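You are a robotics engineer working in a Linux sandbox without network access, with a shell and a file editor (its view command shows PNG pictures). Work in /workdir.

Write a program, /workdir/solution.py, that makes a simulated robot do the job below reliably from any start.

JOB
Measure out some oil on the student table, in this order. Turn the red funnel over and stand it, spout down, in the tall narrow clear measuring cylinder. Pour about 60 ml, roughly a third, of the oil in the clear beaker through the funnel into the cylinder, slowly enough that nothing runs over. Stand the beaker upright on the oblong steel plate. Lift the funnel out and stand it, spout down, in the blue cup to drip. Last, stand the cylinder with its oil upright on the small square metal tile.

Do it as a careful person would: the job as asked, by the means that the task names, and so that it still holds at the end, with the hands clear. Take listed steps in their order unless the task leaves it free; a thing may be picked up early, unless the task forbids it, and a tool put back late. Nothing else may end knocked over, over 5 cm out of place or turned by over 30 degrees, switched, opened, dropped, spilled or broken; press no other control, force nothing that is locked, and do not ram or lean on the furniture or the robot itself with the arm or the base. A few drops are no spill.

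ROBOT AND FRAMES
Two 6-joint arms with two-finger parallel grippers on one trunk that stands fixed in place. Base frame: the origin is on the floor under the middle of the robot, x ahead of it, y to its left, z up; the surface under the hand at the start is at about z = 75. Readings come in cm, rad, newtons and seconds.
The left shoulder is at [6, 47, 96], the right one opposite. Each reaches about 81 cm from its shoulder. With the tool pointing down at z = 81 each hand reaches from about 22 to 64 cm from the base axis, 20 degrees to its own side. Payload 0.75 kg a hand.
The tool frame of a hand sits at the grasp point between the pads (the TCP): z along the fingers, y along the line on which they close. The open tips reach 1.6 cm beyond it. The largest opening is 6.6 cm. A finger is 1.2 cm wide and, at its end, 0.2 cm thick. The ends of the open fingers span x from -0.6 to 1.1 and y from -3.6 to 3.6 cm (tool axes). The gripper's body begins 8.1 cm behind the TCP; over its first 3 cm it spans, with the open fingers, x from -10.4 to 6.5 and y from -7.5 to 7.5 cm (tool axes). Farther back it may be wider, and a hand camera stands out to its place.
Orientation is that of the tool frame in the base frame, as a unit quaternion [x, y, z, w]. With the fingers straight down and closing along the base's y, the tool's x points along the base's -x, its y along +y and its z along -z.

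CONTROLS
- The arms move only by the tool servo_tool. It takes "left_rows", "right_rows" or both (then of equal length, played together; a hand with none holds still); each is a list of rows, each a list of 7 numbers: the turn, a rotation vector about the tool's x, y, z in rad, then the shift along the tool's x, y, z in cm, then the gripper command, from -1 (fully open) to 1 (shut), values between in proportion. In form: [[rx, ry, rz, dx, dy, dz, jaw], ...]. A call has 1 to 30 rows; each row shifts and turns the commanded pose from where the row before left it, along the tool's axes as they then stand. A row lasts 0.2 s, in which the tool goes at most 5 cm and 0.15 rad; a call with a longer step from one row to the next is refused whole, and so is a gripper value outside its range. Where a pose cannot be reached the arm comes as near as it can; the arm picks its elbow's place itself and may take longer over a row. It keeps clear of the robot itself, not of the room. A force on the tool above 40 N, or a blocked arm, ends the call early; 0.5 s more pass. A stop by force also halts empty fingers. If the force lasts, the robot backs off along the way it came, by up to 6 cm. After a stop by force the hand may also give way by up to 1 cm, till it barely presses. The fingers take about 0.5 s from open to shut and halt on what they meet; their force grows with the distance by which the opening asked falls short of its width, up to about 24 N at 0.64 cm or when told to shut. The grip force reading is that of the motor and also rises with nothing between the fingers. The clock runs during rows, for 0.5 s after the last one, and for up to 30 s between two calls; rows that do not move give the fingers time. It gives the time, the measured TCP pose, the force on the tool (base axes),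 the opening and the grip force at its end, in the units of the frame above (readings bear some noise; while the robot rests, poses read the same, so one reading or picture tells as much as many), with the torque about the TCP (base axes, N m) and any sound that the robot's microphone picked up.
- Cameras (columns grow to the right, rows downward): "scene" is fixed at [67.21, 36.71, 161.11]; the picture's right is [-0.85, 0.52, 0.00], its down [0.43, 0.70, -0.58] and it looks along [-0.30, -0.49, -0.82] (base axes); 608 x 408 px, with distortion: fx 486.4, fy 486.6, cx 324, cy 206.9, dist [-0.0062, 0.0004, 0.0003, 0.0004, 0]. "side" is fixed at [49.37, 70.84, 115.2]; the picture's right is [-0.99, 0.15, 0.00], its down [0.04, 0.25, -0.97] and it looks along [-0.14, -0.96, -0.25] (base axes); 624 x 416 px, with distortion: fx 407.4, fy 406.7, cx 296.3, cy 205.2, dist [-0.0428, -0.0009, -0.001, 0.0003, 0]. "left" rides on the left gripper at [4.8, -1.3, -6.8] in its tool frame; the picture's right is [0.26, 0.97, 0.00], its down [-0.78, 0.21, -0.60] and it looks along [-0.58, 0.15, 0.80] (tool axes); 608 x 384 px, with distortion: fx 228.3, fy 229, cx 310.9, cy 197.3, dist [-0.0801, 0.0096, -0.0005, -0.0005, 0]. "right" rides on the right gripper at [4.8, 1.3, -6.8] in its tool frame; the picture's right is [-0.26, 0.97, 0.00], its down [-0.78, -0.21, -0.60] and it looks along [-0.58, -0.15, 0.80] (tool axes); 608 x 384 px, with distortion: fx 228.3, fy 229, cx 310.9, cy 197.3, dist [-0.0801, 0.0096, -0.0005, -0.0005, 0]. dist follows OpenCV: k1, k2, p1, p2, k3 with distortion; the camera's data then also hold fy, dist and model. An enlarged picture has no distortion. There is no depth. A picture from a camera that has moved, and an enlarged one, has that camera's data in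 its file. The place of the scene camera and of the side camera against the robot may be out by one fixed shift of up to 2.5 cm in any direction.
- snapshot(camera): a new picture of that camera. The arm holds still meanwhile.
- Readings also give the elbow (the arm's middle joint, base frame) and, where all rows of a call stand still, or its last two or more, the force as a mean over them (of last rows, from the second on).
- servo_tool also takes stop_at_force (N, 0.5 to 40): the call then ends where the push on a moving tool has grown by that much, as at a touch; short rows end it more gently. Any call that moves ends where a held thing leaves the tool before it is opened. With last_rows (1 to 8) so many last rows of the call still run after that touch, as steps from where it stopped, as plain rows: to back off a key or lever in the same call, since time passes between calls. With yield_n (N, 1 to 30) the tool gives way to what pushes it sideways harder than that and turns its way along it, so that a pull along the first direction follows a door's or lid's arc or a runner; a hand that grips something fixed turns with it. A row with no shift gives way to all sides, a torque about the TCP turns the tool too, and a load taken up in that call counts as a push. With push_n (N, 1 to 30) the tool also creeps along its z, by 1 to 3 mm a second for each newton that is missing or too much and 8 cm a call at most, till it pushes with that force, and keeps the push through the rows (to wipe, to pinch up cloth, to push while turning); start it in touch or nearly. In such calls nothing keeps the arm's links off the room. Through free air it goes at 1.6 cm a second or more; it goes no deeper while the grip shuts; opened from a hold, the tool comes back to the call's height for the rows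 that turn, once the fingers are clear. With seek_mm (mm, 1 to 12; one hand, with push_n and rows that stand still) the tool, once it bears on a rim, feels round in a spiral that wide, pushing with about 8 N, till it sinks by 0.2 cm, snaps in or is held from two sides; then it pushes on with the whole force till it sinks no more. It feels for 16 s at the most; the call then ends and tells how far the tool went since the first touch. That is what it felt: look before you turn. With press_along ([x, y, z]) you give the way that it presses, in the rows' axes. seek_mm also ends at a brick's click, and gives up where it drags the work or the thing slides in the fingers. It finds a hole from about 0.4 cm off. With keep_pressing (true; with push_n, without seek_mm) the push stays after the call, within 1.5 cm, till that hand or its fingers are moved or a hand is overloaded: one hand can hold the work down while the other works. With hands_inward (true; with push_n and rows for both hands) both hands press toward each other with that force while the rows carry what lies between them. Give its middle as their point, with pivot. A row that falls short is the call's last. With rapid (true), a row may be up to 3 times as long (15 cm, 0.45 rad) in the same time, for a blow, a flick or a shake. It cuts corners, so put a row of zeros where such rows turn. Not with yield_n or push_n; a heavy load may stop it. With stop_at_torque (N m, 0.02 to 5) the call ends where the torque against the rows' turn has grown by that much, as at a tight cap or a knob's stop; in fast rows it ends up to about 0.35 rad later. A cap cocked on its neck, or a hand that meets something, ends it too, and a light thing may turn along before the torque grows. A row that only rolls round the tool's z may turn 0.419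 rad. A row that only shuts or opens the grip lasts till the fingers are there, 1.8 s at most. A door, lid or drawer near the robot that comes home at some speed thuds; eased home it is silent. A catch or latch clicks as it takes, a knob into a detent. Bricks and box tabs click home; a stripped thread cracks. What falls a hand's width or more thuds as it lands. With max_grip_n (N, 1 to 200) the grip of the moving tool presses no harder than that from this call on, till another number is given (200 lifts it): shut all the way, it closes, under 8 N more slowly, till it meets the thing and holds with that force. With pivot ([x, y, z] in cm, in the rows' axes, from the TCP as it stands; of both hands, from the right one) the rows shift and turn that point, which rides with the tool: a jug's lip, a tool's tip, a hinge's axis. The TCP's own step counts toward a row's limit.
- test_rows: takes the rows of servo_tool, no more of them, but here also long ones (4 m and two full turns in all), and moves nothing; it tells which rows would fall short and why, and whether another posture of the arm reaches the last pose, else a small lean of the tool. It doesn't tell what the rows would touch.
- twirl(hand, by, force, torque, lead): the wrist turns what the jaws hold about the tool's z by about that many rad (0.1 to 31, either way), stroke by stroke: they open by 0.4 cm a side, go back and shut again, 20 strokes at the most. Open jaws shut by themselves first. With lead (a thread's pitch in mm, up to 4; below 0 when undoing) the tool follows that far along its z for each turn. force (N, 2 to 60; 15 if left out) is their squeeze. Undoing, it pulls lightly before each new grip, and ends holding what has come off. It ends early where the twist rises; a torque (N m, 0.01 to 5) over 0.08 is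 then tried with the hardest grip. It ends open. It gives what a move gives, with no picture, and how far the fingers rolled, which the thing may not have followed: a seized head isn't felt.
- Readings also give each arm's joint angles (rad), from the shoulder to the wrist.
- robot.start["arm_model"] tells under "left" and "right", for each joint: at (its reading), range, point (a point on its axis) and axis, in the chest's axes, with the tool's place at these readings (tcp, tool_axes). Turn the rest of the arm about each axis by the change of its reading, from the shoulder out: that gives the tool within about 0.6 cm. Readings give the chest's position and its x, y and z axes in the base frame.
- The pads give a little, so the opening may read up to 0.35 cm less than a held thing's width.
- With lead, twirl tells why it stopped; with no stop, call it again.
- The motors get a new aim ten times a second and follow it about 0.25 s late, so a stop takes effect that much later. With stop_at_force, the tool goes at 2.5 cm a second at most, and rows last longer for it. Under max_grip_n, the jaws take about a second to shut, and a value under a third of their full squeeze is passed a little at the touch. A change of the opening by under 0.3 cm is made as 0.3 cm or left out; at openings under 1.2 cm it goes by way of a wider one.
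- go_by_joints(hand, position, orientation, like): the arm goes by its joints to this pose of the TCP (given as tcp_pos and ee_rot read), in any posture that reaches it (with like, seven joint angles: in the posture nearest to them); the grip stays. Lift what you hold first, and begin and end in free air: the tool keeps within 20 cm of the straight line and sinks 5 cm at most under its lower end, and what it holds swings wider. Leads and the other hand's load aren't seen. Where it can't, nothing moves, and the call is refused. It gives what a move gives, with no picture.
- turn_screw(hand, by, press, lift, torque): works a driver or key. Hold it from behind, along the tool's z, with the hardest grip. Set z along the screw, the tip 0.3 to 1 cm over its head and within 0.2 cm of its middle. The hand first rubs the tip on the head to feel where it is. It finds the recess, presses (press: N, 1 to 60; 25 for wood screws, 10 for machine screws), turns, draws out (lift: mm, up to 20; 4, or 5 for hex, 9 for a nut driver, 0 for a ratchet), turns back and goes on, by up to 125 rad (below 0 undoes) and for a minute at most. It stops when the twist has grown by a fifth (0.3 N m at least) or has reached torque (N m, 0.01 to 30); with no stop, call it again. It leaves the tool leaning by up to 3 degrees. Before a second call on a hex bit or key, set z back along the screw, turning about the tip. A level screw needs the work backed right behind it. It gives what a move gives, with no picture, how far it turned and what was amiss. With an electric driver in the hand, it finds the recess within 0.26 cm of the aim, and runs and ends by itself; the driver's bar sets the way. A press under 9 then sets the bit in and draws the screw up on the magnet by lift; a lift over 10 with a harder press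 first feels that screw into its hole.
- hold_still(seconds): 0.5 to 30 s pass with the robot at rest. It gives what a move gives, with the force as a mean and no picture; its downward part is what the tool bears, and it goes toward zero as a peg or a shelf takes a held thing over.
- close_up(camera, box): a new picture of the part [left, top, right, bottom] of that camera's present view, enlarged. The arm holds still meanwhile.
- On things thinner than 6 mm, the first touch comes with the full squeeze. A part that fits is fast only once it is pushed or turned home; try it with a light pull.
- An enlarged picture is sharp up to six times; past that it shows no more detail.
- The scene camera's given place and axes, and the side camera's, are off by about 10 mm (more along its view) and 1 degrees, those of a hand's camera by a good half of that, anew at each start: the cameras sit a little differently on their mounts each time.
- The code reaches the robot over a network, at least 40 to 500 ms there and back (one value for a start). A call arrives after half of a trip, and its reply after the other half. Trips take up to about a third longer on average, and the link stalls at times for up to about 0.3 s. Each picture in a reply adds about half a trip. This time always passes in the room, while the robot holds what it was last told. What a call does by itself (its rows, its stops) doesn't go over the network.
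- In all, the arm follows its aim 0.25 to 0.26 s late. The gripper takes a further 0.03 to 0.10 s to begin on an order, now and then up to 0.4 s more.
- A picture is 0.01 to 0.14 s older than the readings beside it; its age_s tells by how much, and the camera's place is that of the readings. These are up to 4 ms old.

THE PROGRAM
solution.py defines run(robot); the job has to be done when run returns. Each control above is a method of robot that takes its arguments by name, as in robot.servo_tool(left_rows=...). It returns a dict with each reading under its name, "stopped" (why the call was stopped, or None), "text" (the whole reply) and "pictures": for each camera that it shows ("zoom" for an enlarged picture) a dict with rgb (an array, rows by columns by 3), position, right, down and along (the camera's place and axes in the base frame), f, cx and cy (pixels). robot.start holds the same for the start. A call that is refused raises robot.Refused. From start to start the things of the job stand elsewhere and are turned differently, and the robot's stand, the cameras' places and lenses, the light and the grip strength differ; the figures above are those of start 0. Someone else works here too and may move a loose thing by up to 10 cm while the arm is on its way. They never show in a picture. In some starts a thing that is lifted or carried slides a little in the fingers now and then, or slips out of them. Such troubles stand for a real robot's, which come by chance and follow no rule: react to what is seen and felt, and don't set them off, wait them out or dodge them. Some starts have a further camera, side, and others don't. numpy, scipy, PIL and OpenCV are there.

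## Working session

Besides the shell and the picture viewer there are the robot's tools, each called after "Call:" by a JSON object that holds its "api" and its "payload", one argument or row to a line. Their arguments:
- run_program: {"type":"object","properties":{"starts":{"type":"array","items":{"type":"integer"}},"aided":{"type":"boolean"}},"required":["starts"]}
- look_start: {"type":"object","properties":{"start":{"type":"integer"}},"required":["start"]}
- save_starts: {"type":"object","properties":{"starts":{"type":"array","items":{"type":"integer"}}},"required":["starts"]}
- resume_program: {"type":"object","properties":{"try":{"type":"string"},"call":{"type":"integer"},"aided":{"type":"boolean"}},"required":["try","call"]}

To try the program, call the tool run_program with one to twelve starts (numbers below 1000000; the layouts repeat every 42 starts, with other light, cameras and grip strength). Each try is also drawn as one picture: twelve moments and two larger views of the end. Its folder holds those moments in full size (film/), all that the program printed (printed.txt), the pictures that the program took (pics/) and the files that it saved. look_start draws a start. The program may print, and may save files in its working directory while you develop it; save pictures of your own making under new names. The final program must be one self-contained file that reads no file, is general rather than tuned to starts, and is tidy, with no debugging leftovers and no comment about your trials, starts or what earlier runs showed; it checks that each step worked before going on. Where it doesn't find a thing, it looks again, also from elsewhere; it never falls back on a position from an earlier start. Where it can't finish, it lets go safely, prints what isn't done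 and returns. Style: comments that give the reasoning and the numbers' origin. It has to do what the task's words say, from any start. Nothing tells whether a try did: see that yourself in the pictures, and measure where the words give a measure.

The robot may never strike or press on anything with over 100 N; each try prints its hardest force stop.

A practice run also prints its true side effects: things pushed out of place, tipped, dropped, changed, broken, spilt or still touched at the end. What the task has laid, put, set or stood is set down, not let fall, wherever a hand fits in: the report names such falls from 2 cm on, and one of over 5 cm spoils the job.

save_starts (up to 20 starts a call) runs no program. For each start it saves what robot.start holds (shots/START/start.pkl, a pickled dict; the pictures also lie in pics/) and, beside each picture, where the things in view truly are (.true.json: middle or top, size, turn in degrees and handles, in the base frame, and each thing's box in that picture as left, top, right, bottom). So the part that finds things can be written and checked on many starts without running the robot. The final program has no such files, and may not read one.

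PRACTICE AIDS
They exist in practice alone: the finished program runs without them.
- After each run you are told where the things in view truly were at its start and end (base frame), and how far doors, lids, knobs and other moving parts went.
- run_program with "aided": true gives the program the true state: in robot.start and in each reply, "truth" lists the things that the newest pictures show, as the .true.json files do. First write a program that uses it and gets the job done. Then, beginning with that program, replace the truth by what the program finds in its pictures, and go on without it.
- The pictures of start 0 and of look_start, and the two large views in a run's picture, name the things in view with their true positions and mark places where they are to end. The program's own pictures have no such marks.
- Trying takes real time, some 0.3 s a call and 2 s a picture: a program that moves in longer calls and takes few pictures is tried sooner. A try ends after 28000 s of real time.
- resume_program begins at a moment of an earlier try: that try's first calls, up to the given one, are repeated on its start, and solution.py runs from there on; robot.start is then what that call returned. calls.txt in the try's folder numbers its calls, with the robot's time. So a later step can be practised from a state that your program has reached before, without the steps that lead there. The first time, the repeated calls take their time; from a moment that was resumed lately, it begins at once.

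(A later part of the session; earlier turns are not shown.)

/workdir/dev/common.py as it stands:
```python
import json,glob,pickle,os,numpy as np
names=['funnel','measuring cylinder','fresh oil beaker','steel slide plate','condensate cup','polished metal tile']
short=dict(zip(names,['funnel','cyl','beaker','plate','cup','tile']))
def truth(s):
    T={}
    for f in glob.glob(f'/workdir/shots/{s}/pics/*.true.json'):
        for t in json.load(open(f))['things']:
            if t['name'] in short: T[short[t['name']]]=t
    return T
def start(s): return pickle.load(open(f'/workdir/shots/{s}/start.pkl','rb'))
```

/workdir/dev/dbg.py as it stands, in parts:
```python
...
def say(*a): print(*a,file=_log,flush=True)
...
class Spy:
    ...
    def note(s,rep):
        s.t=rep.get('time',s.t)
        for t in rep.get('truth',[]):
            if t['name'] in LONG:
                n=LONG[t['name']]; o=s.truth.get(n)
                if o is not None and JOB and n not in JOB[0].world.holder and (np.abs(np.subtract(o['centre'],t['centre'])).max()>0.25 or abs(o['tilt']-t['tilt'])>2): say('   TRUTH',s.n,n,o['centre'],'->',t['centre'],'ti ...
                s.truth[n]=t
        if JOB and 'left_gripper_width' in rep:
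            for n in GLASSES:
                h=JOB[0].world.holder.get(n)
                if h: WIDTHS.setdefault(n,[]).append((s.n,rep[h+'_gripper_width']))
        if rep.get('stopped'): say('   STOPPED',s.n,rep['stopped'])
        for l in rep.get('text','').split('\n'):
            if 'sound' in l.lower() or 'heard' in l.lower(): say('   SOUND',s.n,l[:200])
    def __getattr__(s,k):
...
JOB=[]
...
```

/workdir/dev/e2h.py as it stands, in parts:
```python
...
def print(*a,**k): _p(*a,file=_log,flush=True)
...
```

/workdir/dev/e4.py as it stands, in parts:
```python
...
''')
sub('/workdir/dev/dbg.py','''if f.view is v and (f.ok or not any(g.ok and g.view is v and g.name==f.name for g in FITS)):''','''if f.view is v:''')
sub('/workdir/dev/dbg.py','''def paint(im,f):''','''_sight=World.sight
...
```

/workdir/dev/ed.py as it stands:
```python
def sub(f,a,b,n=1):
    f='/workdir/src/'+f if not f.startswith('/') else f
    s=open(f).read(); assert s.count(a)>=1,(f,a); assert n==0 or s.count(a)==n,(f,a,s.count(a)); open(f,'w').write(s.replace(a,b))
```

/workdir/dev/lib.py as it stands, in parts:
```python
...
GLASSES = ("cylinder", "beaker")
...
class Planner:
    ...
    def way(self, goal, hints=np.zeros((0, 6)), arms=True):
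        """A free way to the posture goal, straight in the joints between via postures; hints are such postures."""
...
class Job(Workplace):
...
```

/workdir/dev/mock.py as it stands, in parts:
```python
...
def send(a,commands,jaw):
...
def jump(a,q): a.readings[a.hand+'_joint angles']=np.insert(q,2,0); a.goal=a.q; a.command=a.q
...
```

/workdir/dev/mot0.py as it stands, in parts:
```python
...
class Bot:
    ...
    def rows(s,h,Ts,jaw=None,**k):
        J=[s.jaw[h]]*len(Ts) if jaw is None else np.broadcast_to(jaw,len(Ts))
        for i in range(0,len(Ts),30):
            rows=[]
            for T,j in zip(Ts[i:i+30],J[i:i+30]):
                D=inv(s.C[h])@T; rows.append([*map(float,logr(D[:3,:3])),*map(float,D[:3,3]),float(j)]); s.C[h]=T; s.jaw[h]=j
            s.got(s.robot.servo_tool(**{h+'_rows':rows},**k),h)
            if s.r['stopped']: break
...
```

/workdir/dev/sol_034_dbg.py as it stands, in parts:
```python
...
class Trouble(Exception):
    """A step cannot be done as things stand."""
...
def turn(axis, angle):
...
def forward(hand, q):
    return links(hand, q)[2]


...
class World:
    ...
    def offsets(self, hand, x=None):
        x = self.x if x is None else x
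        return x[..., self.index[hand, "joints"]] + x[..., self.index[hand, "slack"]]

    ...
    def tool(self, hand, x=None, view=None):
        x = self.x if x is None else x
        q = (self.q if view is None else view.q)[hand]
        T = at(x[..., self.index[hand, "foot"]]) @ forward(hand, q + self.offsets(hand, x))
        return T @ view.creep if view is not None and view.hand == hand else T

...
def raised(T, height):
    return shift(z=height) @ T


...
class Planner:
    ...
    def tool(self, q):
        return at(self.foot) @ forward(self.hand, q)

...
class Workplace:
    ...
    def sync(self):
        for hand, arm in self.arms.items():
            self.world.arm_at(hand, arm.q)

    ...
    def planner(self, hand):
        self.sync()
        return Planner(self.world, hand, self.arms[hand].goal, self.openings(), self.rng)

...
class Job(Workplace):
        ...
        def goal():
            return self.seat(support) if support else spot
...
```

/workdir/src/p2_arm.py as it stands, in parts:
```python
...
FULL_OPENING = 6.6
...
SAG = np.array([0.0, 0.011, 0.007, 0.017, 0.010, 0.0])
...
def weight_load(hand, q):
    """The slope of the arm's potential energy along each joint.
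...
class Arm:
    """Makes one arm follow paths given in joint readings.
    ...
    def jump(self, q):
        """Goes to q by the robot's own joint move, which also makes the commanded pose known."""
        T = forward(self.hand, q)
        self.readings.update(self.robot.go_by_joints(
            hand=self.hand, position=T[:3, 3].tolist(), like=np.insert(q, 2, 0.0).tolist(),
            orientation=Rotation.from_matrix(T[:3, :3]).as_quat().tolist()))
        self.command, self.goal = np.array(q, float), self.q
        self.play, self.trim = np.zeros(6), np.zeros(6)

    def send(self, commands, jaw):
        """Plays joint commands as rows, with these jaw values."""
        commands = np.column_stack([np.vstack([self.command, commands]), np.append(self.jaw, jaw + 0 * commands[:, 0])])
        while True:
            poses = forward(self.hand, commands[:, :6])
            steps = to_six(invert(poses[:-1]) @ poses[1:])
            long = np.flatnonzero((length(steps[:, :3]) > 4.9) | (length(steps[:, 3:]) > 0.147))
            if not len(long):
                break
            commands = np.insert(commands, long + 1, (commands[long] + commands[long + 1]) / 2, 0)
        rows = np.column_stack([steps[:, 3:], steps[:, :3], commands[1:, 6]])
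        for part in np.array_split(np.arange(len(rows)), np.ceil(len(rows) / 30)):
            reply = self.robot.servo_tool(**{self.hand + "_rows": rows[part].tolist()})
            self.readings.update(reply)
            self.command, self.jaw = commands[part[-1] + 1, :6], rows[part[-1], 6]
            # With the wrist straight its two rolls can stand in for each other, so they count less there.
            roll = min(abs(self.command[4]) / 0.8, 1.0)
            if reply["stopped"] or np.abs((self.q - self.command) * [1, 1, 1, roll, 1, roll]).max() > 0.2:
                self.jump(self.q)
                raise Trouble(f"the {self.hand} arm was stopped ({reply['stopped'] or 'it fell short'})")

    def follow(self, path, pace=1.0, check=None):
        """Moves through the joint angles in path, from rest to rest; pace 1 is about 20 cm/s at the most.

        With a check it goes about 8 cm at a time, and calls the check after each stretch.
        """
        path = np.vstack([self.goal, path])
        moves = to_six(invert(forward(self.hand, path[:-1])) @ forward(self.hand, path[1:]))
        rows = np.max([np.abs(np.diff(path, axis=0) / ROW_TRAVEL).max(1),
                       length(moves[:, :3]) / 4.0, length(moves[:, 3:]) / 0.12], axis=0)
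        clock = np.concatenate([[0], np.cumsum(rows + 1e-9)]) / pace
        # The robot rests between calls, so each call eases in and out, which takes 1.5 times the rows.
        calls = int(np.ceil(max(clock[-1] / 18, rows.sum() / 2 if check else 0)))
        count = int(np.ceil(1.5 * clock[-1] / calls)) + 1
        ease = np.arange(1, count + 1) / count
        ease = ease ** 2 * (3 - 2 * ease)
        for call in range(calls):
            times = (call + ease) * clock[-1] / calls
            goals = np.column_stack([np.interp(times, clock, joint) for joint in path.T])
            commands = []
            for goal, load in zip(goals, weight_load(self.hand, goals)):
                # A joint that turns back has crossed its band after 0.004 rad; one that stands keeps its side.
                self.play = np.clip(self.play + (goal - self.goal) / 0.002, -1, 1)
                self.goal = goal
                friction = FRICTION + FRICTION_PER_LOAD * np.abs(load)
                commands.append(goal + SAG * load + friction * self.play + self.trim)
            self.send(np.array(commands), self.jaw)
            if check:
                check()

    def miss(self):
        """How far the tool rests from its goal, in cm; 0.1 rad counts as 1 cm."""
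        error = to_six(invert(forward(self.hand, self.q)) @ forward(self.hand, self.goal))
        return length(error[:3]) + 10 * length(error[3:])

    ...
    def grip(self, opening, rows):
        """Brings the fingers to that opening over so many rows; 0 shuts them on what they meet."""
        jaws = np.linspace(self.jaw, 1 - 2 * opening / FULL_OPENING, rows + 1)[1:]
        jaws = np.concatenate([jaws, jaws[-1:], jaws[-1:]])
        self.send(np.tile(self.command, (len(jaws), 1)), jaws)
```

```bash
cd /workdir; cp -r src src_034; cat dev/ed.py; cat > /tmp/e1.py <<'E'
import sys; sys.path.insert(0,'/workdir/dev')
from ed import sub
f='p2_arm.py'
sub(f,'''        """Goes to q by the robot's own joint move, which also makes the commanded pose known."""
        T = forward(self.hand, q)
        self.readings.update(self.robot.go_by_joints(
            hand=self.hand, position=T[:3, 3].tolist(), like=np.insert(q, 2, 0.0).tolist(),
            orientation=Rotation.from_matrix(T[:3, :3]).as_quat().tolist()))
        self.command, self.goal = np.array(q, float), self.q
        self.play, self.trim = np.zeros(6), np.zeros(6)
''','''        """Goes to q by the robot's own joint move, which also makes the commanded pose known."""
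        command = q + SAG * weight_load(self.hand, q)
        T = forward(self.hand, command)
        self.readings.update(self.robot.go_by_joints(
            hand=self.hand, position=T[:3, 3].tolist(), like=np.insert(command, 2, 0.0).tolist(),
            orientation=Rotation.from_matrix(T[:3, :3]).as_quat().tolist()))
        self.command, self.goal = command, self.q
        self.play, self.trim = np.zeros(6), np.zeros(6)

    def halt(self, reason):
        """Ends a move that went wrong.  Rows are steps from the commanded pose, so that is set anew."""
        self.jump(self.q)
        raise Trouble(f"the {self.hand} arm {reason}")
''')
sub(f,'''            # With the wrist straight its two rolls can stand in for each other, so they count less there.
            roll = min(abs(self.command[4]) / 0.8, 1.0)
            if reply["stopped"] or np.abs((self.q - self.command) * [1, 1, 1, roll, 1, roll]).max() > 0.2:
                self.jump(self.q)
                raise Trouble(f"the {self.hand} arm was stopped ({reply['stopped'] or 'it fell short'})")
''','''            if reply["stopped"]:
                self.halt(f"was stopped ({reply['stopped']})")
            # With the wrist straight its two rolls can stand in for each other, so they count less there.
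            roll = min(abs(self.command[4]) / 0.8, 1.0)
            if "out of reach" in reply["text"] or np.abs((self.q - self.command) * [1, 1, 1, roll, 1, roll]).max() > 0.2:
                self.halt("fell short")
''')
sub(f,'''        # The robot rests between calls, so each call eases in and out, which takes 1.5 times the rows.
        calls = int(np.ceil(max(clock[-1] / 18, rows.sum() / 2 if check else 0)))
        count = int(np.ceil(1.5 * clock[-1] / calls)) + 1
        ease = np.arange(1, count + 1) / count
        ease = ease ** 2 * (3 - 2 * ease)
        for call in range(calls):
            times = (call + ease) * clock[-1] / calls
            goals = np.column_stack([np.interp(times, clock, joint) for joint in path.T])
''','''        calls = int(np.ceil(max(clock[-1] / 17, rows.sum() / 2 if check else 0)))
        # The robot rests between calls.  It should not do so with a straight wrist, where it may lose the way.
        ticks = np.linspace(0, clock[-1], 10 * calls + 1)
        bent = np.append(ticks[[0, -1]], ticks[np.abs(np.interp(ticks, clock, path[:, 4])) > 0.15])
        rests = np.unique(bent[np.abs(bent - ticks[::10, None]).argmin(1)])
        for begin, end in zip(rests, rests[1:]):
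            # Each call eases in and out, which takes 1.5 times the rows.
            share = np.linspace(0, 1, int(np.ceil(1.5 * (end - begin))) + 2)[1:]
            times = begin + (end - begin) * share ** 2 * (3 - 2 * share)
            goals = np.column_stack([np.interp(times, clock, joint) for joint in path.T])
''')
sub(f,'''            self.send(np.array(commands), self.jaw)
            if check:
''','''            self.send(np.array(commands), self.jaw)
            if self.miss() > 3:  # in free air it stays under 1.7
                self.halt("is held back")
            if check:
''')
E
python3 /tmp/e1.py; sed -n 28,125p src/p2_arm.py; grep -n "text" dev/mock.py | head
```

```text
def sub(f,a,b,n=1):
    f='/workdir/src/'+f if not f.startswith('/') else f
    s=open(f).read(); assert s.count(a)>=1,(f,a); assert n==0 or s.count(a)==n,(f,a,s.count(a)); open(f,'w').write(s.replace(a,b))

class Arm:
    """Makes one arm follow paths given in joint readings.

    Both arms share the latest readings, since a soft arm creeps by up to 1 cm while the other works.
    """

    def __init__(self, robot, hand, readings):
        self.robot, self.hand, self.readings = robot, hand, readings
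        self.goal = self.q              # where the readings should be
        self.command = self.q           # what the motors are told for that
        self.play = np.zeros(6)         # the side of its friction band each joint is on, -1 to 1
        self.trim = np.zeros(6)         # what the lag model misses at present, as with a load
        self.jaw = -1.0

    @property
    def q(self):
        return np.delete(np.array(self.readings[self.hand + "_joint angles"], float), 2)  # the third is a dummy

    @property
    def opening(self):
        return self.readings[self.hand + "_gripper_width"]

    def jump(self, q):
        """Goes to q by the robot's own joint move, which also makes the commanded pose known."""
        command = q + SAG * weight_load(self.hand, q)
        T = forward(self.hand, command)
        self.readings.update(self.robot.go_by_joints(
            hand=self.hand, position=T[:3, 3].tolist(), like=np.insert(command, 2, 0.0).tolist(),
            orientation=Rotation.from_matrix(T[:3, :3]).as_quat().tolist()))
        self.command, self.goal = command, self.q
        self.play, self.trim = np.zeros(6), np.zeros(6)

    def halt(self, reason):
        """Ends a move that went wrong.  Rows are steps from the commanded pose, so that is set anew."""
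        self.jump(self.q)
        raise Trouble(f"the {self.hand} arm {reason}")

    def send(self, commands, jaw):
        """Plays joint commands as rows, with these jaw values."""
        commands = np.column_stack([np.vstack([self.command, commands]), np.append(self.jaw, jaw + 0 * commands[:, 0])])
        while True:
            poses = forward(self.hand, commands[:, :6])
            steps = to_six(invert(poses[:-1]) @ poses[1:])
            long = np.flatnonzero((length(steps[:, :3]) > 4.9) | (length(steps[:, 3:]) > 0.147))
            if not len(long):
                break
            commands = np.insert(commands, long + 1, (commands[long] + commands[long + 1]) / 2, 0)
        rows = np.column_stack([steps[:, 3:], steps[:, :3], commands[1:, 6]])
        for part in np.array_split(np.arange(len(rows)), np.ceil(len(rows) / 30)):
            reply = self.robot.servo_tool(**{self.hand + "_rows": rows[part].tolist()})
            self.readings.update(reply)
            self.command, self.jaw = commands[part[-1] + 1, :6], rows[part[-1], 6]
            if reply["stopped"]:
                self.halt(f"was stopped ({reply['stopped']})")
            # With the wrist straight its two rolls can stand in for each other, so they count less there.
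            roll = min(abs(self.command[4]) / 0.8, 1.0)
            if "out of reach" in reply["text"] or np.abs((self.q - self.command) * [1, 1, 1, roll, 1, roll]).max() > 0.2:
                self.halt("fell short")

    def follow(self, path, pace=1.0, check=None):
        """Moves through the joint angles in path, from rest to rest; pace 1 is about 20 cm/s at the most.

        With a check it goes about 8 cm at a time, and calls the check after each stretch.
        """
        path = np.vstack([self.goal, path])
        moves = to_six(invert(forward(self.hand, path[:-1])) @ forward(self.hand, path[1:]))
        rows = np.max([np.abs(np.diff(path, axis=0) / ROW_TRAVEL).max(1),
                       length(moves[:, :3]) / 4.0, length(moves[:, 3:]) / 0.12], axis=0)
        clock = np.concatenate([[0], np.cumsum(rows + 1e-9)]) / pace
        calls = int(np.ceil(max(clock[-1] / 17, rows.sum() / 2 if check else 0)))
        # The robot rests between calls.  It should not do so with a straight wrist, where it may lose the way.
        ticks = np.linspace(0, clock[-1], 10 * calls + 1)
        bent = np.append(ticks[[0, -1]], ticks[np.abs(np.interp(ticks, clock, path[:, 4])) > 0.15])
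        rests = np.unique(bent[np.abs(bent - ticks[::10, None]).argmin(1)])
        for begin, end in zip(rests, rests[1:]):
            # Each call eases in and out, which takes 1.5 times the rows.
            share = np.linspace(0, 1, int(np.ceil(1.5 * (end - begin))) + 2)[1:]
            times = begin + (end - begin) * share ** 2 * (3 - 2 * share)
            goals = np.column_stack([np.interp(times, clock, joint) for joint in path.T])
            commands = []
            for goal, load in zip(goals, weight_load(self.hand, goals)):
                # A joint that turns back has crossed its band after 0.004 rad; one that stands keeps its side.
                self.play = np.clip(self.play + (goal - self.goal) / 0.002, -1, 1)
                self.goal = goal
                friction = FRICTION + FRICTION_PER_LOAD * np.abs(load)
                commands.append(goal + SAG * load + friction * self.play + self.trim)
            self.send(np.array(commands), self.jaw)
            if self.miss() > 3:  # in free air it stays under 1.7
                self.halt("is held back")
            if check:
                check()

    def miss(self):
        """How far the tool rests from its goal, in cm; 0.1 rad counts as 1 cm."""
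        error = to_six(invert(forward(self.hand, self.q)) @ forward(self.hand, self.goal))
        return length(error[:3]) + 10 * length(error[3:])
```

```bash
cd /workdir; cat dev/mock.py; cat dev/mm.sh; cat dev/m3.py
```

```text
# kinematic mock: the world model is the truth
import lib,sys,time,traceback,resource
from lib import *
from common import truth,start
np.set_printoptions(precision=2,suppress=True,linewidth=200)
lib.SAG*=0; lib.FRICTION*=0; lib.FRICTION_PER_LOAD*=0
class Robot:
    class Refused(Exception): pass
    def __init__(s,st): s.start=st; s.calls=0; s.t=0; s.pics=0
    def hold_still(s,seconds): s.t+=seconds
    def close_up(s,**k): s.pics+=1; return {'pictures':{'zoom':None}}
LOG=[]
def send(a,commands,jaw):
    J=a.robot.job; w=J.world; a.robot.calls+=1; a.robot.t+=0.2*len(commands)+1
    jaw=np.atleast_1d(jaw)[-1]
    if np.abs(commands-a.q).max()>1e-6:
        p=Planner(w,a.hand,a.q,J.openings(),None)
        sp=p.spheres(commands,a.opening); g=gap_between(sp,p.other_arm).min()
        J.worst['arms']=min(J.worst['arms'],g); J.worst['room']=min(J.worst['room'],joint_room(commands).min())
        J.worst['body']=min(J.worst['body'],p.gap_to_things(sp[...,10:,:],list(p.things)).min())
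        J.worst['table']=min(J.worst['table'],(sp[...,2]-sp[...,3]).min()-TABLE)
        if p.load and p.load[0] in GLASSES and not J.dosing: J.worst['lean']=min(J.worst['lean'],-np.degrees(np.arccos((p.tool(commands)@p.load[1])[:,2,2].min().clip(-1,1))))
        J.worst['elbow']=min(J.worst['elbow'],commands[:,2].min())
    a.command=commands[-1].copy(); a.jaw=jaw; a.readings[a.hand+'_joint angles']=np.insert(a.command,2,0)
    a.readings[a.hand+'_gripper_width']=(1-jaw)/2*6.6 if jaw<0.99 else np.mean(J.grips[a.hand].widths)
def jump(a,q): a.readings[a.hand+'_joint angles']=np.insert(q,2,0); a.goal=a.q; a.command=a.q
World.gauge_beaker=World.sight=lambda *a:None
Arm.send=send; Arm.jump=jump
class M(Job):
    dosing=False
    def survey(s):
        for h,a in s.arms.items(): a.jump(overlook(h,*OVERLOOKS[-1]))
        s.sync()
        for n,t in s.T.items():
            n={'cyl':'cylinder'}.get(n,n); T=shift(t['centre'][0],t['centre'][1],75)@turn(Z,np.radians(t['yaw']))
            if n=='funnel': T=T@shift(x=-1.0)
            s.world.put(n,T,0.1*STANDING)
        s.world.tab_votes[0]=5; s.world.lost=set(); s.first_places=[s.world.place(n) for n in THINGS]
    def look(s,*h): s.robot.pics+=len(h); return set(THINGS),set()
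    def view(s,hand,p=None):
        v=View(hand,s.robot.start['pictures'][hand],dict(s.world.q),s.openings(),s.world.mounts[hand]); v.creep=np.eye(4); return v
    def dose(s,hand,*a):
        s.dosing=True; s.maxt=0; LOG.append('dose:'+hand[0]); Job.dose(s,hand,*a); s.dosing=False
    def ranked(s,m):
        r=Job.ranked(s,m); f=sys._getframe(1).f_code.co_name; f=sys._getframe(2).f_code.co_name if f=='choose' else f if f!='pick' else '<listcomp>'
        if r and f!='<listcomp>': LOG.append(f'{f[:5]}{m[r[0]]:.0f}')
        return r
    def pick(s,n,g,o): LOG.append('|'+n[:3]); Job.pick(s,n,g,o); LOG.append(s.world.holder[n][0].upper())
    def attempt(s,a):
        try: a(); return True
        except Trouble as t: LOG.append(f'\n      TROUBLE {t} @{[f.name for f in traceback.extract_tb(sys.exc_info()[2])][2:]}'); return False
def level(*a):
    J=CUR[0]; J.maxt=max(J.maxt,np.arccos(J.world.pose('beaker')[2,2].clip(-1,1)))
    return np.interp(max(J.true_oil-beaker_holds(J.maxt),0),volumes('cylinder'),LEVELS)-LEVEL_BIAS
lib.oil_level=level
CUR=[None]
def go(k,T=None):
    r=Robot(start(k)); J=M(r); r.job=J; CUR[0]=J; J.T=T or truth(k); J.true_oil=135; J.worst=dict(arms=99,room=9,body=99,table=99,lean=0,elbow=9)
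    if len(J.T)<6: print(k,'incomplete truth',list(J.T)); return
    LOG.clear(); t0=time.time(); print(k,end=' ')
    try: J.run()
    except Exception: print(traceback.format_exc()[-800:])
    print('   ',' '.join(LOG),'\n    ',' '.join(f'{a} {b:.2f}' for a,b in J.worst.items()),f'calls {r.calls} pics {r.pics} t {r.t:.0f} cpu {time.time()-t0:.0f} MB',resource.getrusage(0).ru_maxrss//1024,flush=True)
if __name__=='__main__':
    for k in map(int,sys.argv[1:]): go(k)
sed -e 's/ watch[0-9]*//g; s/funne-\?[0-9]* //g' $1 | awk '{printf "%s%s", (/^[0-9]/?"\n":" "), $0}' | sed -e 's/  */ /g; s/Poured about//; s/All is done.//; s/calls.*cpu/cpu/'
import mock,sys
from mock import *
_p=M.pick
def pick(s,n,g,o):
    _p(s,n,g,o)
    if n=='beaker' and not hasattr(s,'slid'):
        s.slid=1; w=s.world; h=w.holder[n]; r=np.random.default_rng(int(w.place(n)[0]*100))
        s.glide(h,raised(s.tool(h),3)); sw=r.uniform(-0.6,0.6)
        w.anchor[n]=turn(Y,sw)@w.in_hand(n)@shift(z=-r.uniform(3,5.5)); LOG.append(f'SLID{sw:.1f}')
M.pick=pick
for k in map(int,sys.argv[1:]): go(k)
```

```bash
cd /workdir; cat > dev/inj2.py <<'E'
# ===== slip injection (development only) =====
IR=[None]; DONE=set(); BUSY=[False]; TRAIL=[]; PLAN={}
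def irng(s):
    if IR[0] is None: IR[0]=np.random.default_rng(int(s.robot.start['pictures']['left']['rgb'].sum()))
    return IR[0]
_af=Arm.follow
_ci=Job.close_in
def close_in(s,hand,name,grips,grip):
    _ci(s,hand,name,grips,grip); TRAIL[:]=[s.arms[hand].goal.copy()]; r=irng(s)
    key=name
    if name in GLASSES and key not in DONE and key not in PLAN:
        early=r.random()<PEARLY
        PLAN[key]=(r.uniform(2,4.3),0.0,True) if early else (r.uniform(2,5.2 if name=='beaker' else 4.0),r.uniform(-0.38,0.38),False)
Job.close_in=close_in
def slip(s,hand,name,d,sw,early):
    BUSY[0]=True; a=s.arms[hand]; w=s.world; here=a.goal.copy()
    say('   INJECT slip',name,round(d,1),round(sw,2),early); print('inject slip',name,round(d,1),round(sw,2),early)
    def line(T,pace): s.sync(); _af(a,s.planner(hand).line(T)-w.offsets(hand),pace)
    _af(a,np.array(TRAIL[::-1][:-1]),0.5); _af(a,TRAIL[0][None],0.1)
    a.grip(FULL_OPENING,4); s.sync(); new=raised(s.tool(hand),d)@turn(Y,sw)
    line(new,0.15); a.grip(0.0,5)
    if not early: line(raised(new,5),0.2)
    _af(a,here[None],0.3); say('   injected, opening',a.opening)
    BUSY[0]=False
def follow(a,path,pace=1.0,check=None):
    if not check: return _af(a,path,pace,check)
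    s=JOB[0]; name=next(n for n in GLASSES if s.world.holder.get(n)==a.hand)
    def chk():
        TRAIL.append(a.goal.copy())
        if name in PLAN and name not in DONE:
            d,sw,early=PLAN[name]; up=forward(a.hand,a.goal)[2,3]-forward(a.hand,TRAIL[0])[2,3]
            if (early and up>4.3) or (pace>0.5 and up>d+1.5):
                DONE.add(name); slip(s,a.hand,name,d,sw,early)
        check()
    _af(a,path,pace,chk)
    if pace>0.5 and name in PLAN and name not in DONE and len(TRAIL)>2:
        d,sw,early=PLAN[name]; PLAN[name]=(min(d,2.8),sw,early)
Arm.follow=follow
PEARLY=0.3
E
python3 - <<'E'
import sys; sys.path.insert(0,'/workdir/dev')
from ed import sub
sub('/workdir/dev/dbg.py',"if 'sound' in l.lower() or 'heard' in l.lower():","if 'sound' in l.lower() or 'heard' in l.lower() or 'reach' in l:")
sub('p2_arm.py','''            if "out of reach" in reply["text"] or np.abs((self.q - self.command) * [1, 1, 1, roll, 1, roll]).max() > 0.2:
''','''            behind = np.abs((self.q - self.command) * [1, 1, 1, roll, 1, roll]).max()
            if "out of reach" in reply["text"] or behind > 0.2:
''')
E
bash dev/build.sh dbg.py inj2.py; cd dev; timeout 500 python3 mock.py 0 16 19 > /tmp/m.txt; bash mm.sh /tmp/m.txt
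```

```text
0  59 ml.  |cyl pick-1 R set_d-1 |fun pick-1 R pass_-2 set_d-1 |bea pick-11 L pour-3 dose:l set_d-4 <gene-1 |fun pick-3 R set_d-2 |cyl pick-0 L set_d-0 arms 6.78 room 0.25 body 1.66 table 1.35 lean -1.95 elbow 0.92 cpu 7 MB 107
16  59 ml.  |cyl pick-1 R set_d-1 |fun pick-1 R pass_-2 set_d-1 |bea pick-13 L pour-5 dose:l set_d-6 <gene-1 |fun pick-4 R set_d-2 |cyl pick-0 R set_d-0 arms 6.60 room 0.08 body 1.66 table 1.35 lean -7.86 elbow 0.81 cpu 6 MB 110
19  59 ml.  |fun pick-1 R pass_-1 set_d-1 |bea pick-12 L pour-5 dose:l set_d-4 <gene-1 |fun pick-3 R set_d-2 |cyl pick-1 L set_d-1 arms 6.81 room 0.27 body 1.66 table 1.35 lean -5.43 elbow 1.05 cpu 5 MB 113
```

Call:
{"api": "run_program", "payload": {
  "starts": [600,601,602,603,604,605],
  "aided": true
}}

```text
start 600: the program ran to its end; ended at 730 s after 378 calls; force stops 0; side effects: none; picture: runs/038_start600/film.png
truly, at the start (base frame, cm): funnel middle [36.1, -13.3, 81.2], turned -123.0 degrees; measuring cylinder middle [55.3, 10.8, 83.5], turned -169.0 degrees; fresh oil beaker middle [47.0, 24.6, 79.5], turned -130.0 degrees; steel slide plate middle [67.2, 16.3, 75.6], turned 8.0 degrees; condensate cup middle [64.3, -5.2, 79.5], turned 55.0 degrees; polished metal tile middle [38.3, 8.2, 75.4], turned -99.0 degrees
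truly, at the end (base frame, cm): funnel middle [63.5, -5.5, 81.9], turned -160.0 degrees; measuring cylinder middle [38.3, 8.0, 84.4], turned -179.0 degrees; valve stand middle [779.3, -208.5, 115.4], turned -90.0 degrees; fresh oil beaker middle [67.7, 16.4, 80.7], turned -99.0 degrees; steel slide plate middle [67.2, 16.3, 75.6], turned 8.0 degrees; condensate cup middle [64.3, -5.2, 79.5], turned 55.0 degrees; polished metal tile middle [38.3, 8.2, 75.4], turned -99.0 degrees; exercise sheet middle [50.0, -41.0, 75.0], its own corners [[33.8, -32.7, 75.0], [36.8, -53.5, 75.0], [66.2, -49.3, 75.0], [63.2, -28.5, 75.0]], 100% lying open
inject slip beaker 4.2 0.04 False
Trouble: the beaker has slid in the fingers
inject slip cylinder 2.9 -0.09 False
Trouble: the cylinder has moved
Poured about 59 ml. All is done.

start 601: the program ran to its end; ended at 635 s after 339 calls; force stops 0; side effects: none; picture: runs/038_start601/film.png
truly, at the start (base frame, cm): funnel middle [43.1, -4.3, 81.2], turned 92.0 degrees; measuring cylinder middle [37.9, 11.2, 83.5], turned 42.0 degrees; fresh oil beaker middle [35.0, 28.5, 79.5], turned 78.0 degrees; steel slide plate middle [59.4, 20.4, 75.6], turned -75.0 degrees; condensate cup middle [55.6, 2.4, 79.5], turned -176.0 degrees; polished metal tile middle [25.1, 15.4, 75.4], turned 78.0 degrees; exercise sheet middle [40.0, -31.0, 75.0], its own corners [[23.8, -22.7, 75.0], [26.8, -43.5, 75.0], [56.2, -39.3, 75.0], [53.2, -18.5, 75.0]], 100% lying open
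truly, at the end (base frame, cm): funnel middle [56.4, 2.8, 81.9], turned 29.0 degrees; measuring cylinder middle [25.1, 15.7, 84.4], turned -8.0 degrees; valve stand middle [769.3, -198.5, 115.4], turned -90.0 degrees; fresh oil beaker middle [59.5, 20.3, 80.7], turned 124.0 degrees; steel slide plate middle [59.4, 20.4, 75.6], turned -75.0 degrees; condensate cup middle [55.6, 2.4, 79.5], turned -176.0 degrees; polished metal tile middle [25.1, 15.4, 75.4], turned 78.0 degrees; exercise sheet middle [40.0, -31.0, 75.0], its own corners [[23.8, -22.7, 75.0], [26.8, -43.5, 75.0], [56.2, -39.3, 75.0], [53.2, -18.5, 75.0]], 100% lying open
inject slip beaker 4.3 -0.05 False
Trouble: the beaker has slid in the fingers
inject slip cylinder 2.3 -0.38 False
Poured about 58 ml. All is done.

start 602: the program ran to its end; ended at 436 s after 213 calls; force stops 0; side effects: sample new is still touched; picture: runs/038_start602/film.png
truly, at the start (base frame, cm): funnel middle [38.1, -10.3, 81.2], turned -87.0 degrees; measuring cylinder middle [60.1, 1.2, 83.5], turned 59.0 degrees; fresh oil beaker middle [56.2, 12.4, 79.5], turned 112.0 degrees; steel slide plate middle [60.4, 24.3, 75.6], turned -3.0 degrees; condensate cup middle [64.7, -7.4, 79.5], turned -88.0 degrees; polished metal tile middle [37.9, 3.1, 75.4], turned 99.0 degrees
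truly, at the end (base frame, cm): funnel middle [46.6, 5.9, 91.3], turned -40.0 degrees; measuring cylinder middle [45.8, 6.7, 83.5], turned 109.0 degrees; valve stand middle [774.3, -203.5, 115.4], turned -90.0 degrees; fresh oil beaker middle [33.4, 28.4, 106.3], turned 142.0 degrees; steel slide plate middle [60.4, 24.3, 75.6], turned -3.0 degrees; condensate cup middle [64.7, -7.4, 79.5], turned -88.0 degrees; polished metal tile middle [37.9, 3.1, 75.4], turned 99.0 degrees; exercise sheet middle [45.0, -36.0, 75.0], its own corners [[28.8, -27.7, 75.0], [31.8, -48.5, 75.0], [61.2, -44.3, 75.0], [58.2, -23.5, 75.0]], 100% lying open
inject slip cylinder 3.5 0.0 True
Trouble: the cylinder has slid in the fingers
inject slip beaker 4.0 -0.26 False
Trouble: the beaker has slid in the fingers
Trouble: not found: beaker
Trouble: not found: beaker
Trouble: not found: beaker
Trouble: not found: beaker
Poured about 0 ml. Not done: pour the oil; stand the beaker on the plate; stand the funnel in the cup; stand the cylinder on the tile.

start 603: the program ran to its end; ended at 737 s after 345 calls; force stops 0; side effects: none; picture: runs/038_start603/film.png
truly, at the start (base frame, cm): funnel middle [40.9, -21.0, 81.2], turned -171.0 degrees; measuring cylinder middle [45.7, 5.8, 83.5], turned 136.0 degrees; fresh oil beaker middle [37.0, 16.8, 79.5], turned -179.0 degrees; steel slide plate middle [58.5, 3.3, 75.6], turned 93.0 degrees; condensate cup middle [64.6, -13.4, 79.5], turned -32.0 degrees; polished metal tile middle [45.2, -4.7, 75.4], turned -140.0 degrees
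truly, at the end (base frame, cm): funnel middle [63.7, -13.7, 81.9], turned -161.0 degrees; measuring cylinder middle [45.0, -4.5, 84.4], turned 112.0 degrees; valve stand middle [774.2, -213.7, 115.4], turned -90.0 degrees; fresh oil beaker middle [58.9, 3.0, 80.7], turned -144.0 degrees; steel slide plate middle [58.5, 3.3, 75.6], turned 93.0 degrees; condensate cup middle [64.6, -13.3, 79.5], turned -32.0 degrees; polished metal tile middle [45.2, -4.7, 75.4], turned -140.0 degrees; exercise sheet middle [45.0, -46.0, 75.0], its own corners [[28.8, -37.7, 75.0], [31.7, -58.5, 75.0], [61.2, -54.3, 75.0], [58.2, -33.5, 75.0]], 100% lying open; index card middle [38.0, 52.0, 75.1], turned -86.0 degrees
inject slip beaker 3.9 0.15 False
Trouble: the beaker has slid in the fingers
inject slip cylinder 3.4 -0.35 False
Poured about 63 ml. All is done.

start 604: the program ran to its end; ended at 483 s after 241 calls; force stops 0; side effects: spilled 19 ml or g; sample new is still touched; something was spilt; picture: runs/038_start604/film.png
truly, at the start (base frame, cm): funnel middle [42.9, -23.9, 81.2], turned 14.0 degrees; measuring cylinder middle [62.3, -8.4, 83.5], turned -168.0 degrees; fresh oil beaker middle [53.5, 9.0, 79.5], turned -92.0 degrees; steel slide plate middle [69.2, 17.7, 75.6], turned 114.0 degrees; condensate cup middle [73.7, -18.5, 79.5], turned 61.0 degrees; polished metal tile middle [41.9, -7.4, 75.4], turned 56.0 degrees
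truly, at the end (base frame, cm): funnel middle [46.0, -0.2, 91.3], turned -15.0 degrees; measuring cylinder middle [45.0, 0.1, 83.5], turned -179.0 degrees; valve stand middle [784.2, -223.7, 115.4], turned -90.0 degrees; fresh oil beaker middle [31.8, 28.9, 106.3], turned -60.0 degrees; steel slide plate middle [69.2, 17.7, 75.6], turned 114.0 degrees; condensate cup middle [73.7, -18.5, 79.5], turned 61.0 degrees; polished metal tile middle [41.9, -7.4, 75.4], turned 56.0 degrees; index card middle [48.0, 42.0, 75.1], turned -86.0 degrees
inject slip cylinder 4.1 0.0 True
Trouble: the cylinder has slid in the fingers
inject slip beaker 4.2 0.0 True
Trouble: the beaker has slid in the fingers
Trouble: not seen in place: beaker
Trouble: not found: beaker
Trouble: not found: beaker
Trouble: not found: beaker
Trouble: not found: beaker
Poured about 0 ml. Not done: pour the oil; stand the beaker on the plate; stand the funnel in the cup; stand the cylinder on the tile.

start 605: the program ran to its end; ended at 768 s after 429 calls; force stops 0; side effects: none; picture: runs/038_start605/film.png
truly, at the start (base frame, cm): funnel middle [34.5, -6.6, 81.2], turned 94.0 degrees; measuring cylinder middle [43.3, 7.8, 83.5], turned -107.0 degrees; fresh oil beaker middle [48.4, 31.8, 79.5], turned -126.0 degrees; steel slide plate middle [65.8, 23.8, 75.6], turned 109.0 degrees; condensate cup middle [49.8, -10.7, 79.5], turned -174.0 degrees; polished metal tile middle [30.0, 16.5, 75.4], turned 175.0 degrees
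truly, at the end (base frame, cm): funnel middle [50.5, -11.5, 82.0], turned -49.0 degrees; measuring cylinder middle [29.7, 16.1, 84.4], turned -119.0 degrees; valve stand middle [774.2, -203.7, 115.4], turned -90.0 degrees; fresh oil beaker middle [66.1, 23.7, 80.7], turned -137.0 degrees; steel slide plate middle [65.8, 23.8, 75.6], turned 109.0 degrees; condensate cup middle [49.8, -10.8, 79.5], turned -174.0 degrees; polished metal tile middle [30.0, 16.5, 75.4], turned 175.0 degrees; exercise sheet middle [45.0, -36.0, 75.0], its own corners [[28.8, -27.7, 75.0], [31.7, -48.5, 75.0], [61.2, -44.3, 75.0], [58.2, -23.5, 75.0]], 100% lying open
inject slip beaker 3.1 -0.08 False
Trouble: the beaker has slid in the fingers
inject slip cylinder 3.6 0.0 True
Trouble: the cylinder has slid in the fingers
Poured about 88 ml. Not done: measure out 60 ml.
```

```bash
cd /workdir; for k in 602 604; do echo == $k; awk '/INJECT slip beaker/{p=1} p' runs/038_start$k/log.txt | cut -c1-200 | head -60; done; grep -h "SOUND\|MISS" runs/038_*/log.txt | cut -c1-200
```

```text
== 602
   INJECT slip beaker 4.0 -0.26 False
   injected, opening 6.55
   err  fun [ 0.16 -0.2   0.17] cyl [ 0.25  0.07 -0.02] bea [-2.17 -2.59 -0.63] tilt 16/6 z79.4 pla [ 0.34 -0.28 -0.02] cup [ 0.32 -0.33 -0.  ] til [ 0.18 -0.26  0.05]
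[158] TROUBLE the beaker has slid in the fingers ['next_step', 'pour', 'go_near', 'follow', 'follow', 'follow', 'chk', 'feel']
[158 t316] recover
   TRUTH 159 beaker [58.2, 15.4, 84.3] -> [58.4, 15.2, 84.2] tilt 2 yaw 113.0 114.0
   TRUTH 160 beaker [58.4, 15.2, 84.2] -> [55.9, 20.6, 86.4] tilt 1 yaw 114.0 114.0
[163 t327] look_around
   locate beaker LOST
   TRUTH 166 beaker [55.9, 20.7, 86.5] -> [40.9, 26.4, 90.7] tilt 9 yaw 114.0 152.0
  [166] go l [ 0.58 -0.01  2.04 -0.11  0.63 -0.01] tcp [42. 26. 95.] miss 0.68
   TRUTH 168 beaker [40.9, 26.4, 90.7] -> [37.6, 28.0, 116.3] tilt 12 yaw 152.0 151.0
  [168] go l [ 0.59 -0.05  1.17 -0.1   1.68 -0.03] tcp [ 39.  27. 121.] miss 0.65
   TRUTH 170 beaker [37.6, 28.0, 116.3] -> [37.7, 28.0, 116.5] tilt 9 yaw 151.0 151.0
  [170] go r [ 1.13  0.41  1.2  -0.33  1.09  0.66] tcp [ 36.  -0. 103.] miss 0.63
  [172] go r [ 0.55  0.56  0.95  0.33  1.24 -0.83] tcp [ 53. -12. 103.] miss 0.79
   locate beaker LOST
   err  fun [ 0.2  -0.21  0.13] cyl [ 0.2  -0.12 -0.03] bea [ 20.88 -13.05 -26.39] pla [ 0.42 -0.28 -0.02] cup [ 0.28 -0.36  0.01] til [ 0.19 -0.21  0.05]
[173] TROUBLE not found: beaker ['recover', 'look_around']
[173 t349] recover
[175 t354] look_around
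   locate beaker LOST
   TRUTH 178 beaker [37.6, 28.1, 116.8] -> [41.4, 26.1, 90.5] tilt 1 yaw 151.0 152.0
  [178] go l [ 0.58 -0.01  2.04 -0.12  0.62 -0.  ] tcp [42. 26. 95.] miss 0.50
   TRUTH 180 beaker [41.4, 26.1, 90.5] -> [37.8, 27.9, 116.3] tilt 9 yaw 152.0 151.0
  [180] go l [ 0.59 -0.04  1.16 -0.1   1.68 -0.03] tcp [ 39.  27. 121.] miss 0.69
  [182] go r [ 1.13  0.41  1.21 -0.34  1.09  0.67] tcp [ 36.  -0. 102.] miss 0.66
  [184] go r [ 0.55  0.56  0.95  0.33  1.24 -0.83] tcp [ 53. -12. 102.] miss 0.73
   locate beaker LOST
   err  fun [ 0.21 -0.22  0.11] cyl [ 0.22 -0.18 -0.03] bea [ 20.78 -13.05 -26.39] pla [ 0.44 -0.27 -0.02] cup [ 0.29 -0.37  0.01] til [ 0.2  -0.2   0.06]
[185] TROUBLE not found: beaker ['recover', 'look_around']
[185 t374] recover
[187 t379] look_around
   locate beaker LOST
   TRUTH 190 beaker [37.8, 28.0, 116.7] -> [35.9, 29.1, 97.9] tilt 11 yaw 151.0 152.0
  [190] go l [ 0.6  -0.43  2.27 -0.15  0.62  0.04] tcp [ 36.  29. 103.] miss 0.71
   TRUTH 192 beaker [35.9, 29.1, 97.9] -> [53.2, 38.5, 101.3] tilt 9 yaw 152.0 107.0
  [192] go l [ 0.11  0.36  1.12  0.22  1.56 -1.26] tcp [ 54.  37. 106.] miss 0.38
  [194] go r [ 1.31  0.06  1.49 -0.57  1.07  0.89] tcp [ 28.  -4. 111.] miss 0.68
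  [196] go r [ 1.13  0.41  1.21 -0.33  1.09  0.66] tcp [ 36.  -0. 102.] miss 0.61
   locate beaker LOST
   err  fun [ 0.21 -0.21  0.11] cyl [ 0.22 -0.19 -0.04] bea [  5.28 -23.65 -11.09] pla [ 0.44 -0.23 -0.02] cup [ 0.3  -0.38  0.02] til [ 0.19 -0.19  0.06]
[197] TROUBLE not found: beaker ['recover', 'look_around']
[197 t400] recover
[199 t405] look_around
   locate beaker LOST
   TRUTH 202 beaker [53.4, 38.6, 101.3] -> [41.5, 26.2, 90.4] tilt 1 yaw 107.0 152.0
  [202] go l [ 0.58 -0.01  2.04 -0.11  0.63 -0.01] tcp [42. 26. 95.] miss 0.67
   TRUTH 204 beaker [41.5, 26.2, 90.4] -> [22.6, 25.8, 104.0] tilt 1 yaw 152.0 166.0
  [204] go l [ 1.22 -0.49  2.03 -0.5   1.32  0.92] tcp [ 23.  26. 109.] miss 0.19
  [206] go r [ 1.16  0.33  1.36 -0.54  0.88  0.82] tcp [ 36.   0. 104.] miss 0.58
  [208] go r [ 0.51  0.48  1.11  0.53  1.06 -0.97] tcp [ 53. -12. 104.] miss 0.68
   locate beaker LOST
   err  fun [ 0.22 -0.22  0.11] cyl [ 0.23 -0.18 -0.04] bea [ 35.98 -10.85 -13.99] pla [ 0.46 -0.21 -0.02] cup [ 0.31 -0.38  0.02] til [ 0.21 -0.2   0.06]
[209] TROUBLE not found: beaker ['recover', 'look_around']
[209 t423] put_away
[209 t423] stand_clear
   TRUTH 210 beaker [22.6, 25.8, 104.2] -> [33.3, 28.5, 106.1] tilt 8 yaw 166.0 141.0
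  [210] go l [ 0.59 -0.47  1.99  0.    1.02 -0.21] tcp [ 33.  29. 111.] miss 0.34
  [211] go r [ 0.59 -0.48  1.98  0.05  0.99 -0.16] tcp [ 33. -29. 112.] miss 0.44
== 604
   INJECT slip beaker 4.2 0.0 True
   injected, opening 6.5
   err  fun [ 1.01 -0.03  0.1 ] cyl [ 1.   -0.05 -0.01] bea [ 1.16 -0.16  0.05] tilt 0/0 z75.0 pla [ 1.03 -0.51 -0.01] cup [ 1.26 -0.3  -0.01] til [ 1.07 -0.15  0.06]
[147] TROUBLE the beaker has slid in the fingers ['next_step', 'pour', 'pick', 'glide', 'follow', 'follow', 'follow', 'chk', 'feel']
[147 t313] recover
[148 t314] look_around
   locate beaker [54.17  8.71 75.06]
   err  fun [ 1.   -0.04  0.08] cyl [ 0.96 -0.09 -0.01] bea [ 0.96 -0.12  0.06] tilt 2/0 z75.0 pla [ 1.06 -0.52 -0.01] cup [ 1.27 -0.27 -0.01] til [ 1.03 -0.18  0.06]
   v53 l  pla! 13/13 til 40/40 cyl 15/19 bea 42/47
   v54 r  cup 51/52 fun 37/37 pla 52/52 til 29/29 cyl 44/46 bea 50/55
   err  bea [ 1.06 -0.13  0.08] tilt 2/0 z75.0
[152 t314] pour
[152 t314] put_away
[152 t314] set_down beaker
  [153] go r [ 0.15  0.56  1.37  1.    1.25 -1.81] tcp [ 55. -24.  96.] miss 0.35
   v55 l  pla! 13/13 til 39/40 cyl 16/20 bea 43/47
   v56 r  cup 27/28 fun 35/40 pla 52/52 cyl 49/53 bea 46/57
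   err  bea [ 1.01 -0.16  0.07] tilt 2/0 z75.1
  [157] go l [ 0.46  0.79  1.3  -2.01 -0.83  1.43] tcp [54.  8. 87.] miss 0.26
   v57 l  fun 15/19 til 37/40 cyl 12/19 bea 41/47
   v58 r  cup 26/27 fun 36/40 pla 52/52 cyl 49/53 bea 49/55
   err  bea [ 0.93 -0.13 -0.1 ] tilt 0/2 z79.3
   v59 l  fun! 13/15 til 37/40 cyl 18/24 bea 40/47
   v60 r  cup 26/27 fun 36/39 pla 52/52 cyl 49/53 bea 45/55
   err  bea [ 0.98 -0.11 -0.03] tilt 0/2 z76.4
[167 t335] let_go beaker
   TRUTH 170 beaker [53.4, 8.2, 79.5] -> [52.8, 10.3, 79.5] tilt 0 yaw -102.0 -102.0
   v61 r  cup 27/27 fun 34/38 pla 52/52 cyl 47/53 bea* 46/59
   v62 l  fun! 14/17 til 40/40 cyl 29/33 bea 39/49
   TRUTH 173 beaker [52.8, 10.3, 79.5] -> [53.1, 10.2, 79.5] tilt 0 yaw -102.0 -102.0
   TRUTH 174 beaker [53.1, 10.2, 79.5] -> [52.9, 10.5, 79.5] tilt 0 yaw -102.0 -100.0
   v63 r  cup 27/27 fun 34/39 pla 52/52 cyl 47/53 bea* 48/59
   v64 l  fun! 15/17 til 40/40 cyl 29/31 bea 43/49
   TRUTH 178 beaker [53.1, 10.4, 79.5] -> [52.9, 10.7, 79.5] tilt 0 yaw -100.0 -98.0
   v65 r  cup 26/27 fun 36/39 pla 52/52 cyl 47/53 bea* 43/56
   v66 l  fun! 14/16 til 30/30 cyl 31/33 bea 40/50
   TRUTH 181 beaker [52.9, 10.7, 79.5] -> [52.8, 11.7, 79.6] tilt 1 yaw -98.0 -99.0
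   TRUTH 182 beaker [52.8, 11.7, 79.6] -> [52.4, 14.9, 81.5] tilt 2 yaw -99.0 -100.0
   v67 r  cup 28/28 fun 35/39 pla 52/52 cyl 49/53 bea! 7/66
   v68 l  cup 36/40 fun 22/25 pla 18/18 til 38/40 cyl 23/36 bea!* 19/60
   err  fun [ 0.93 -0.56 -0.07] cyl [ 0.94 -0.53 -0.02] bea [ 1.6 -6.9 -2. ] pla [ 1.13 -0.84 -0.01] cup [ 0.83 -0.61 -0.  ] til [ 1.01 -0.5   0.06]
[184] TROUBLE not seen in place: beaker ['next_step', 'pour', 'put_away', 'set_down', 'let_go', 'confirm']
[184 t369] recover
   TRUTH 186 beaker [52.3, 14.9, 81.3] -> [51.7, 21.1, 83.4] tilt 3 yaw -100.0 -101.0
[189 t380] look_around
   locate beaker LOST
   TRUTH 192 beaker [51.7, 21.2, 83.2] -> [71.2, 39.8, 101.7] tilt 53 yaw -102.0 -49.0
   TRUTH 193 beaker [71.2, 39.8, 101.7] -> [54.3, 28.9, 92.1] tilt 2 yaw -49.0 -108.0
  [193] go l [ 0.2   0.53  1.22  0.47  1.36 -1.47] tcp [56. 28. 96.] miss 0.37
   TRUTH 195 beaker [54.3, 28.9, 92.1] -> [37.7, 37.1, 111.4] tilt 3 yaw -108.0 -78.0
  [195] go l [ 0.19 -0.15  1.47  0.21  1.65 -0.81] tcp [ 39.  36. 115.] miss 0.33
  [197] go r [ 0.32  0.57  0.98  0.67  1.39 -1.36] tcp [ 55. -19. 103.] miss 0.28
  [199] go r [ 0.52 -0.23  1.8   0.26  1.14 -0.62] tcp [ 37. -25. 109.] miss 0.31
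   locate beaker LOST
   err  fun [ 0.88 -0.49 -0.02] cyl [ 0.9  -0.46 -0.02] bea [ 16.4 -29.1 -31.9] pla [ 1.12 -0.78 -0.02] cup [ 0.79 -0.66  0.01] til [ 0.93 -0.44  0.06]
[200] TROUBLE not found: beaker ['recover', 'look_around']
[200 t406] recover
[202 t411] look_around
   locate beaker LOST
   TRUTH 205 beaker [37.6, 37.1, 111.4] -> [54.0, 28.3, 92.0] tilt 9 yaw -78.0 -108.0
```

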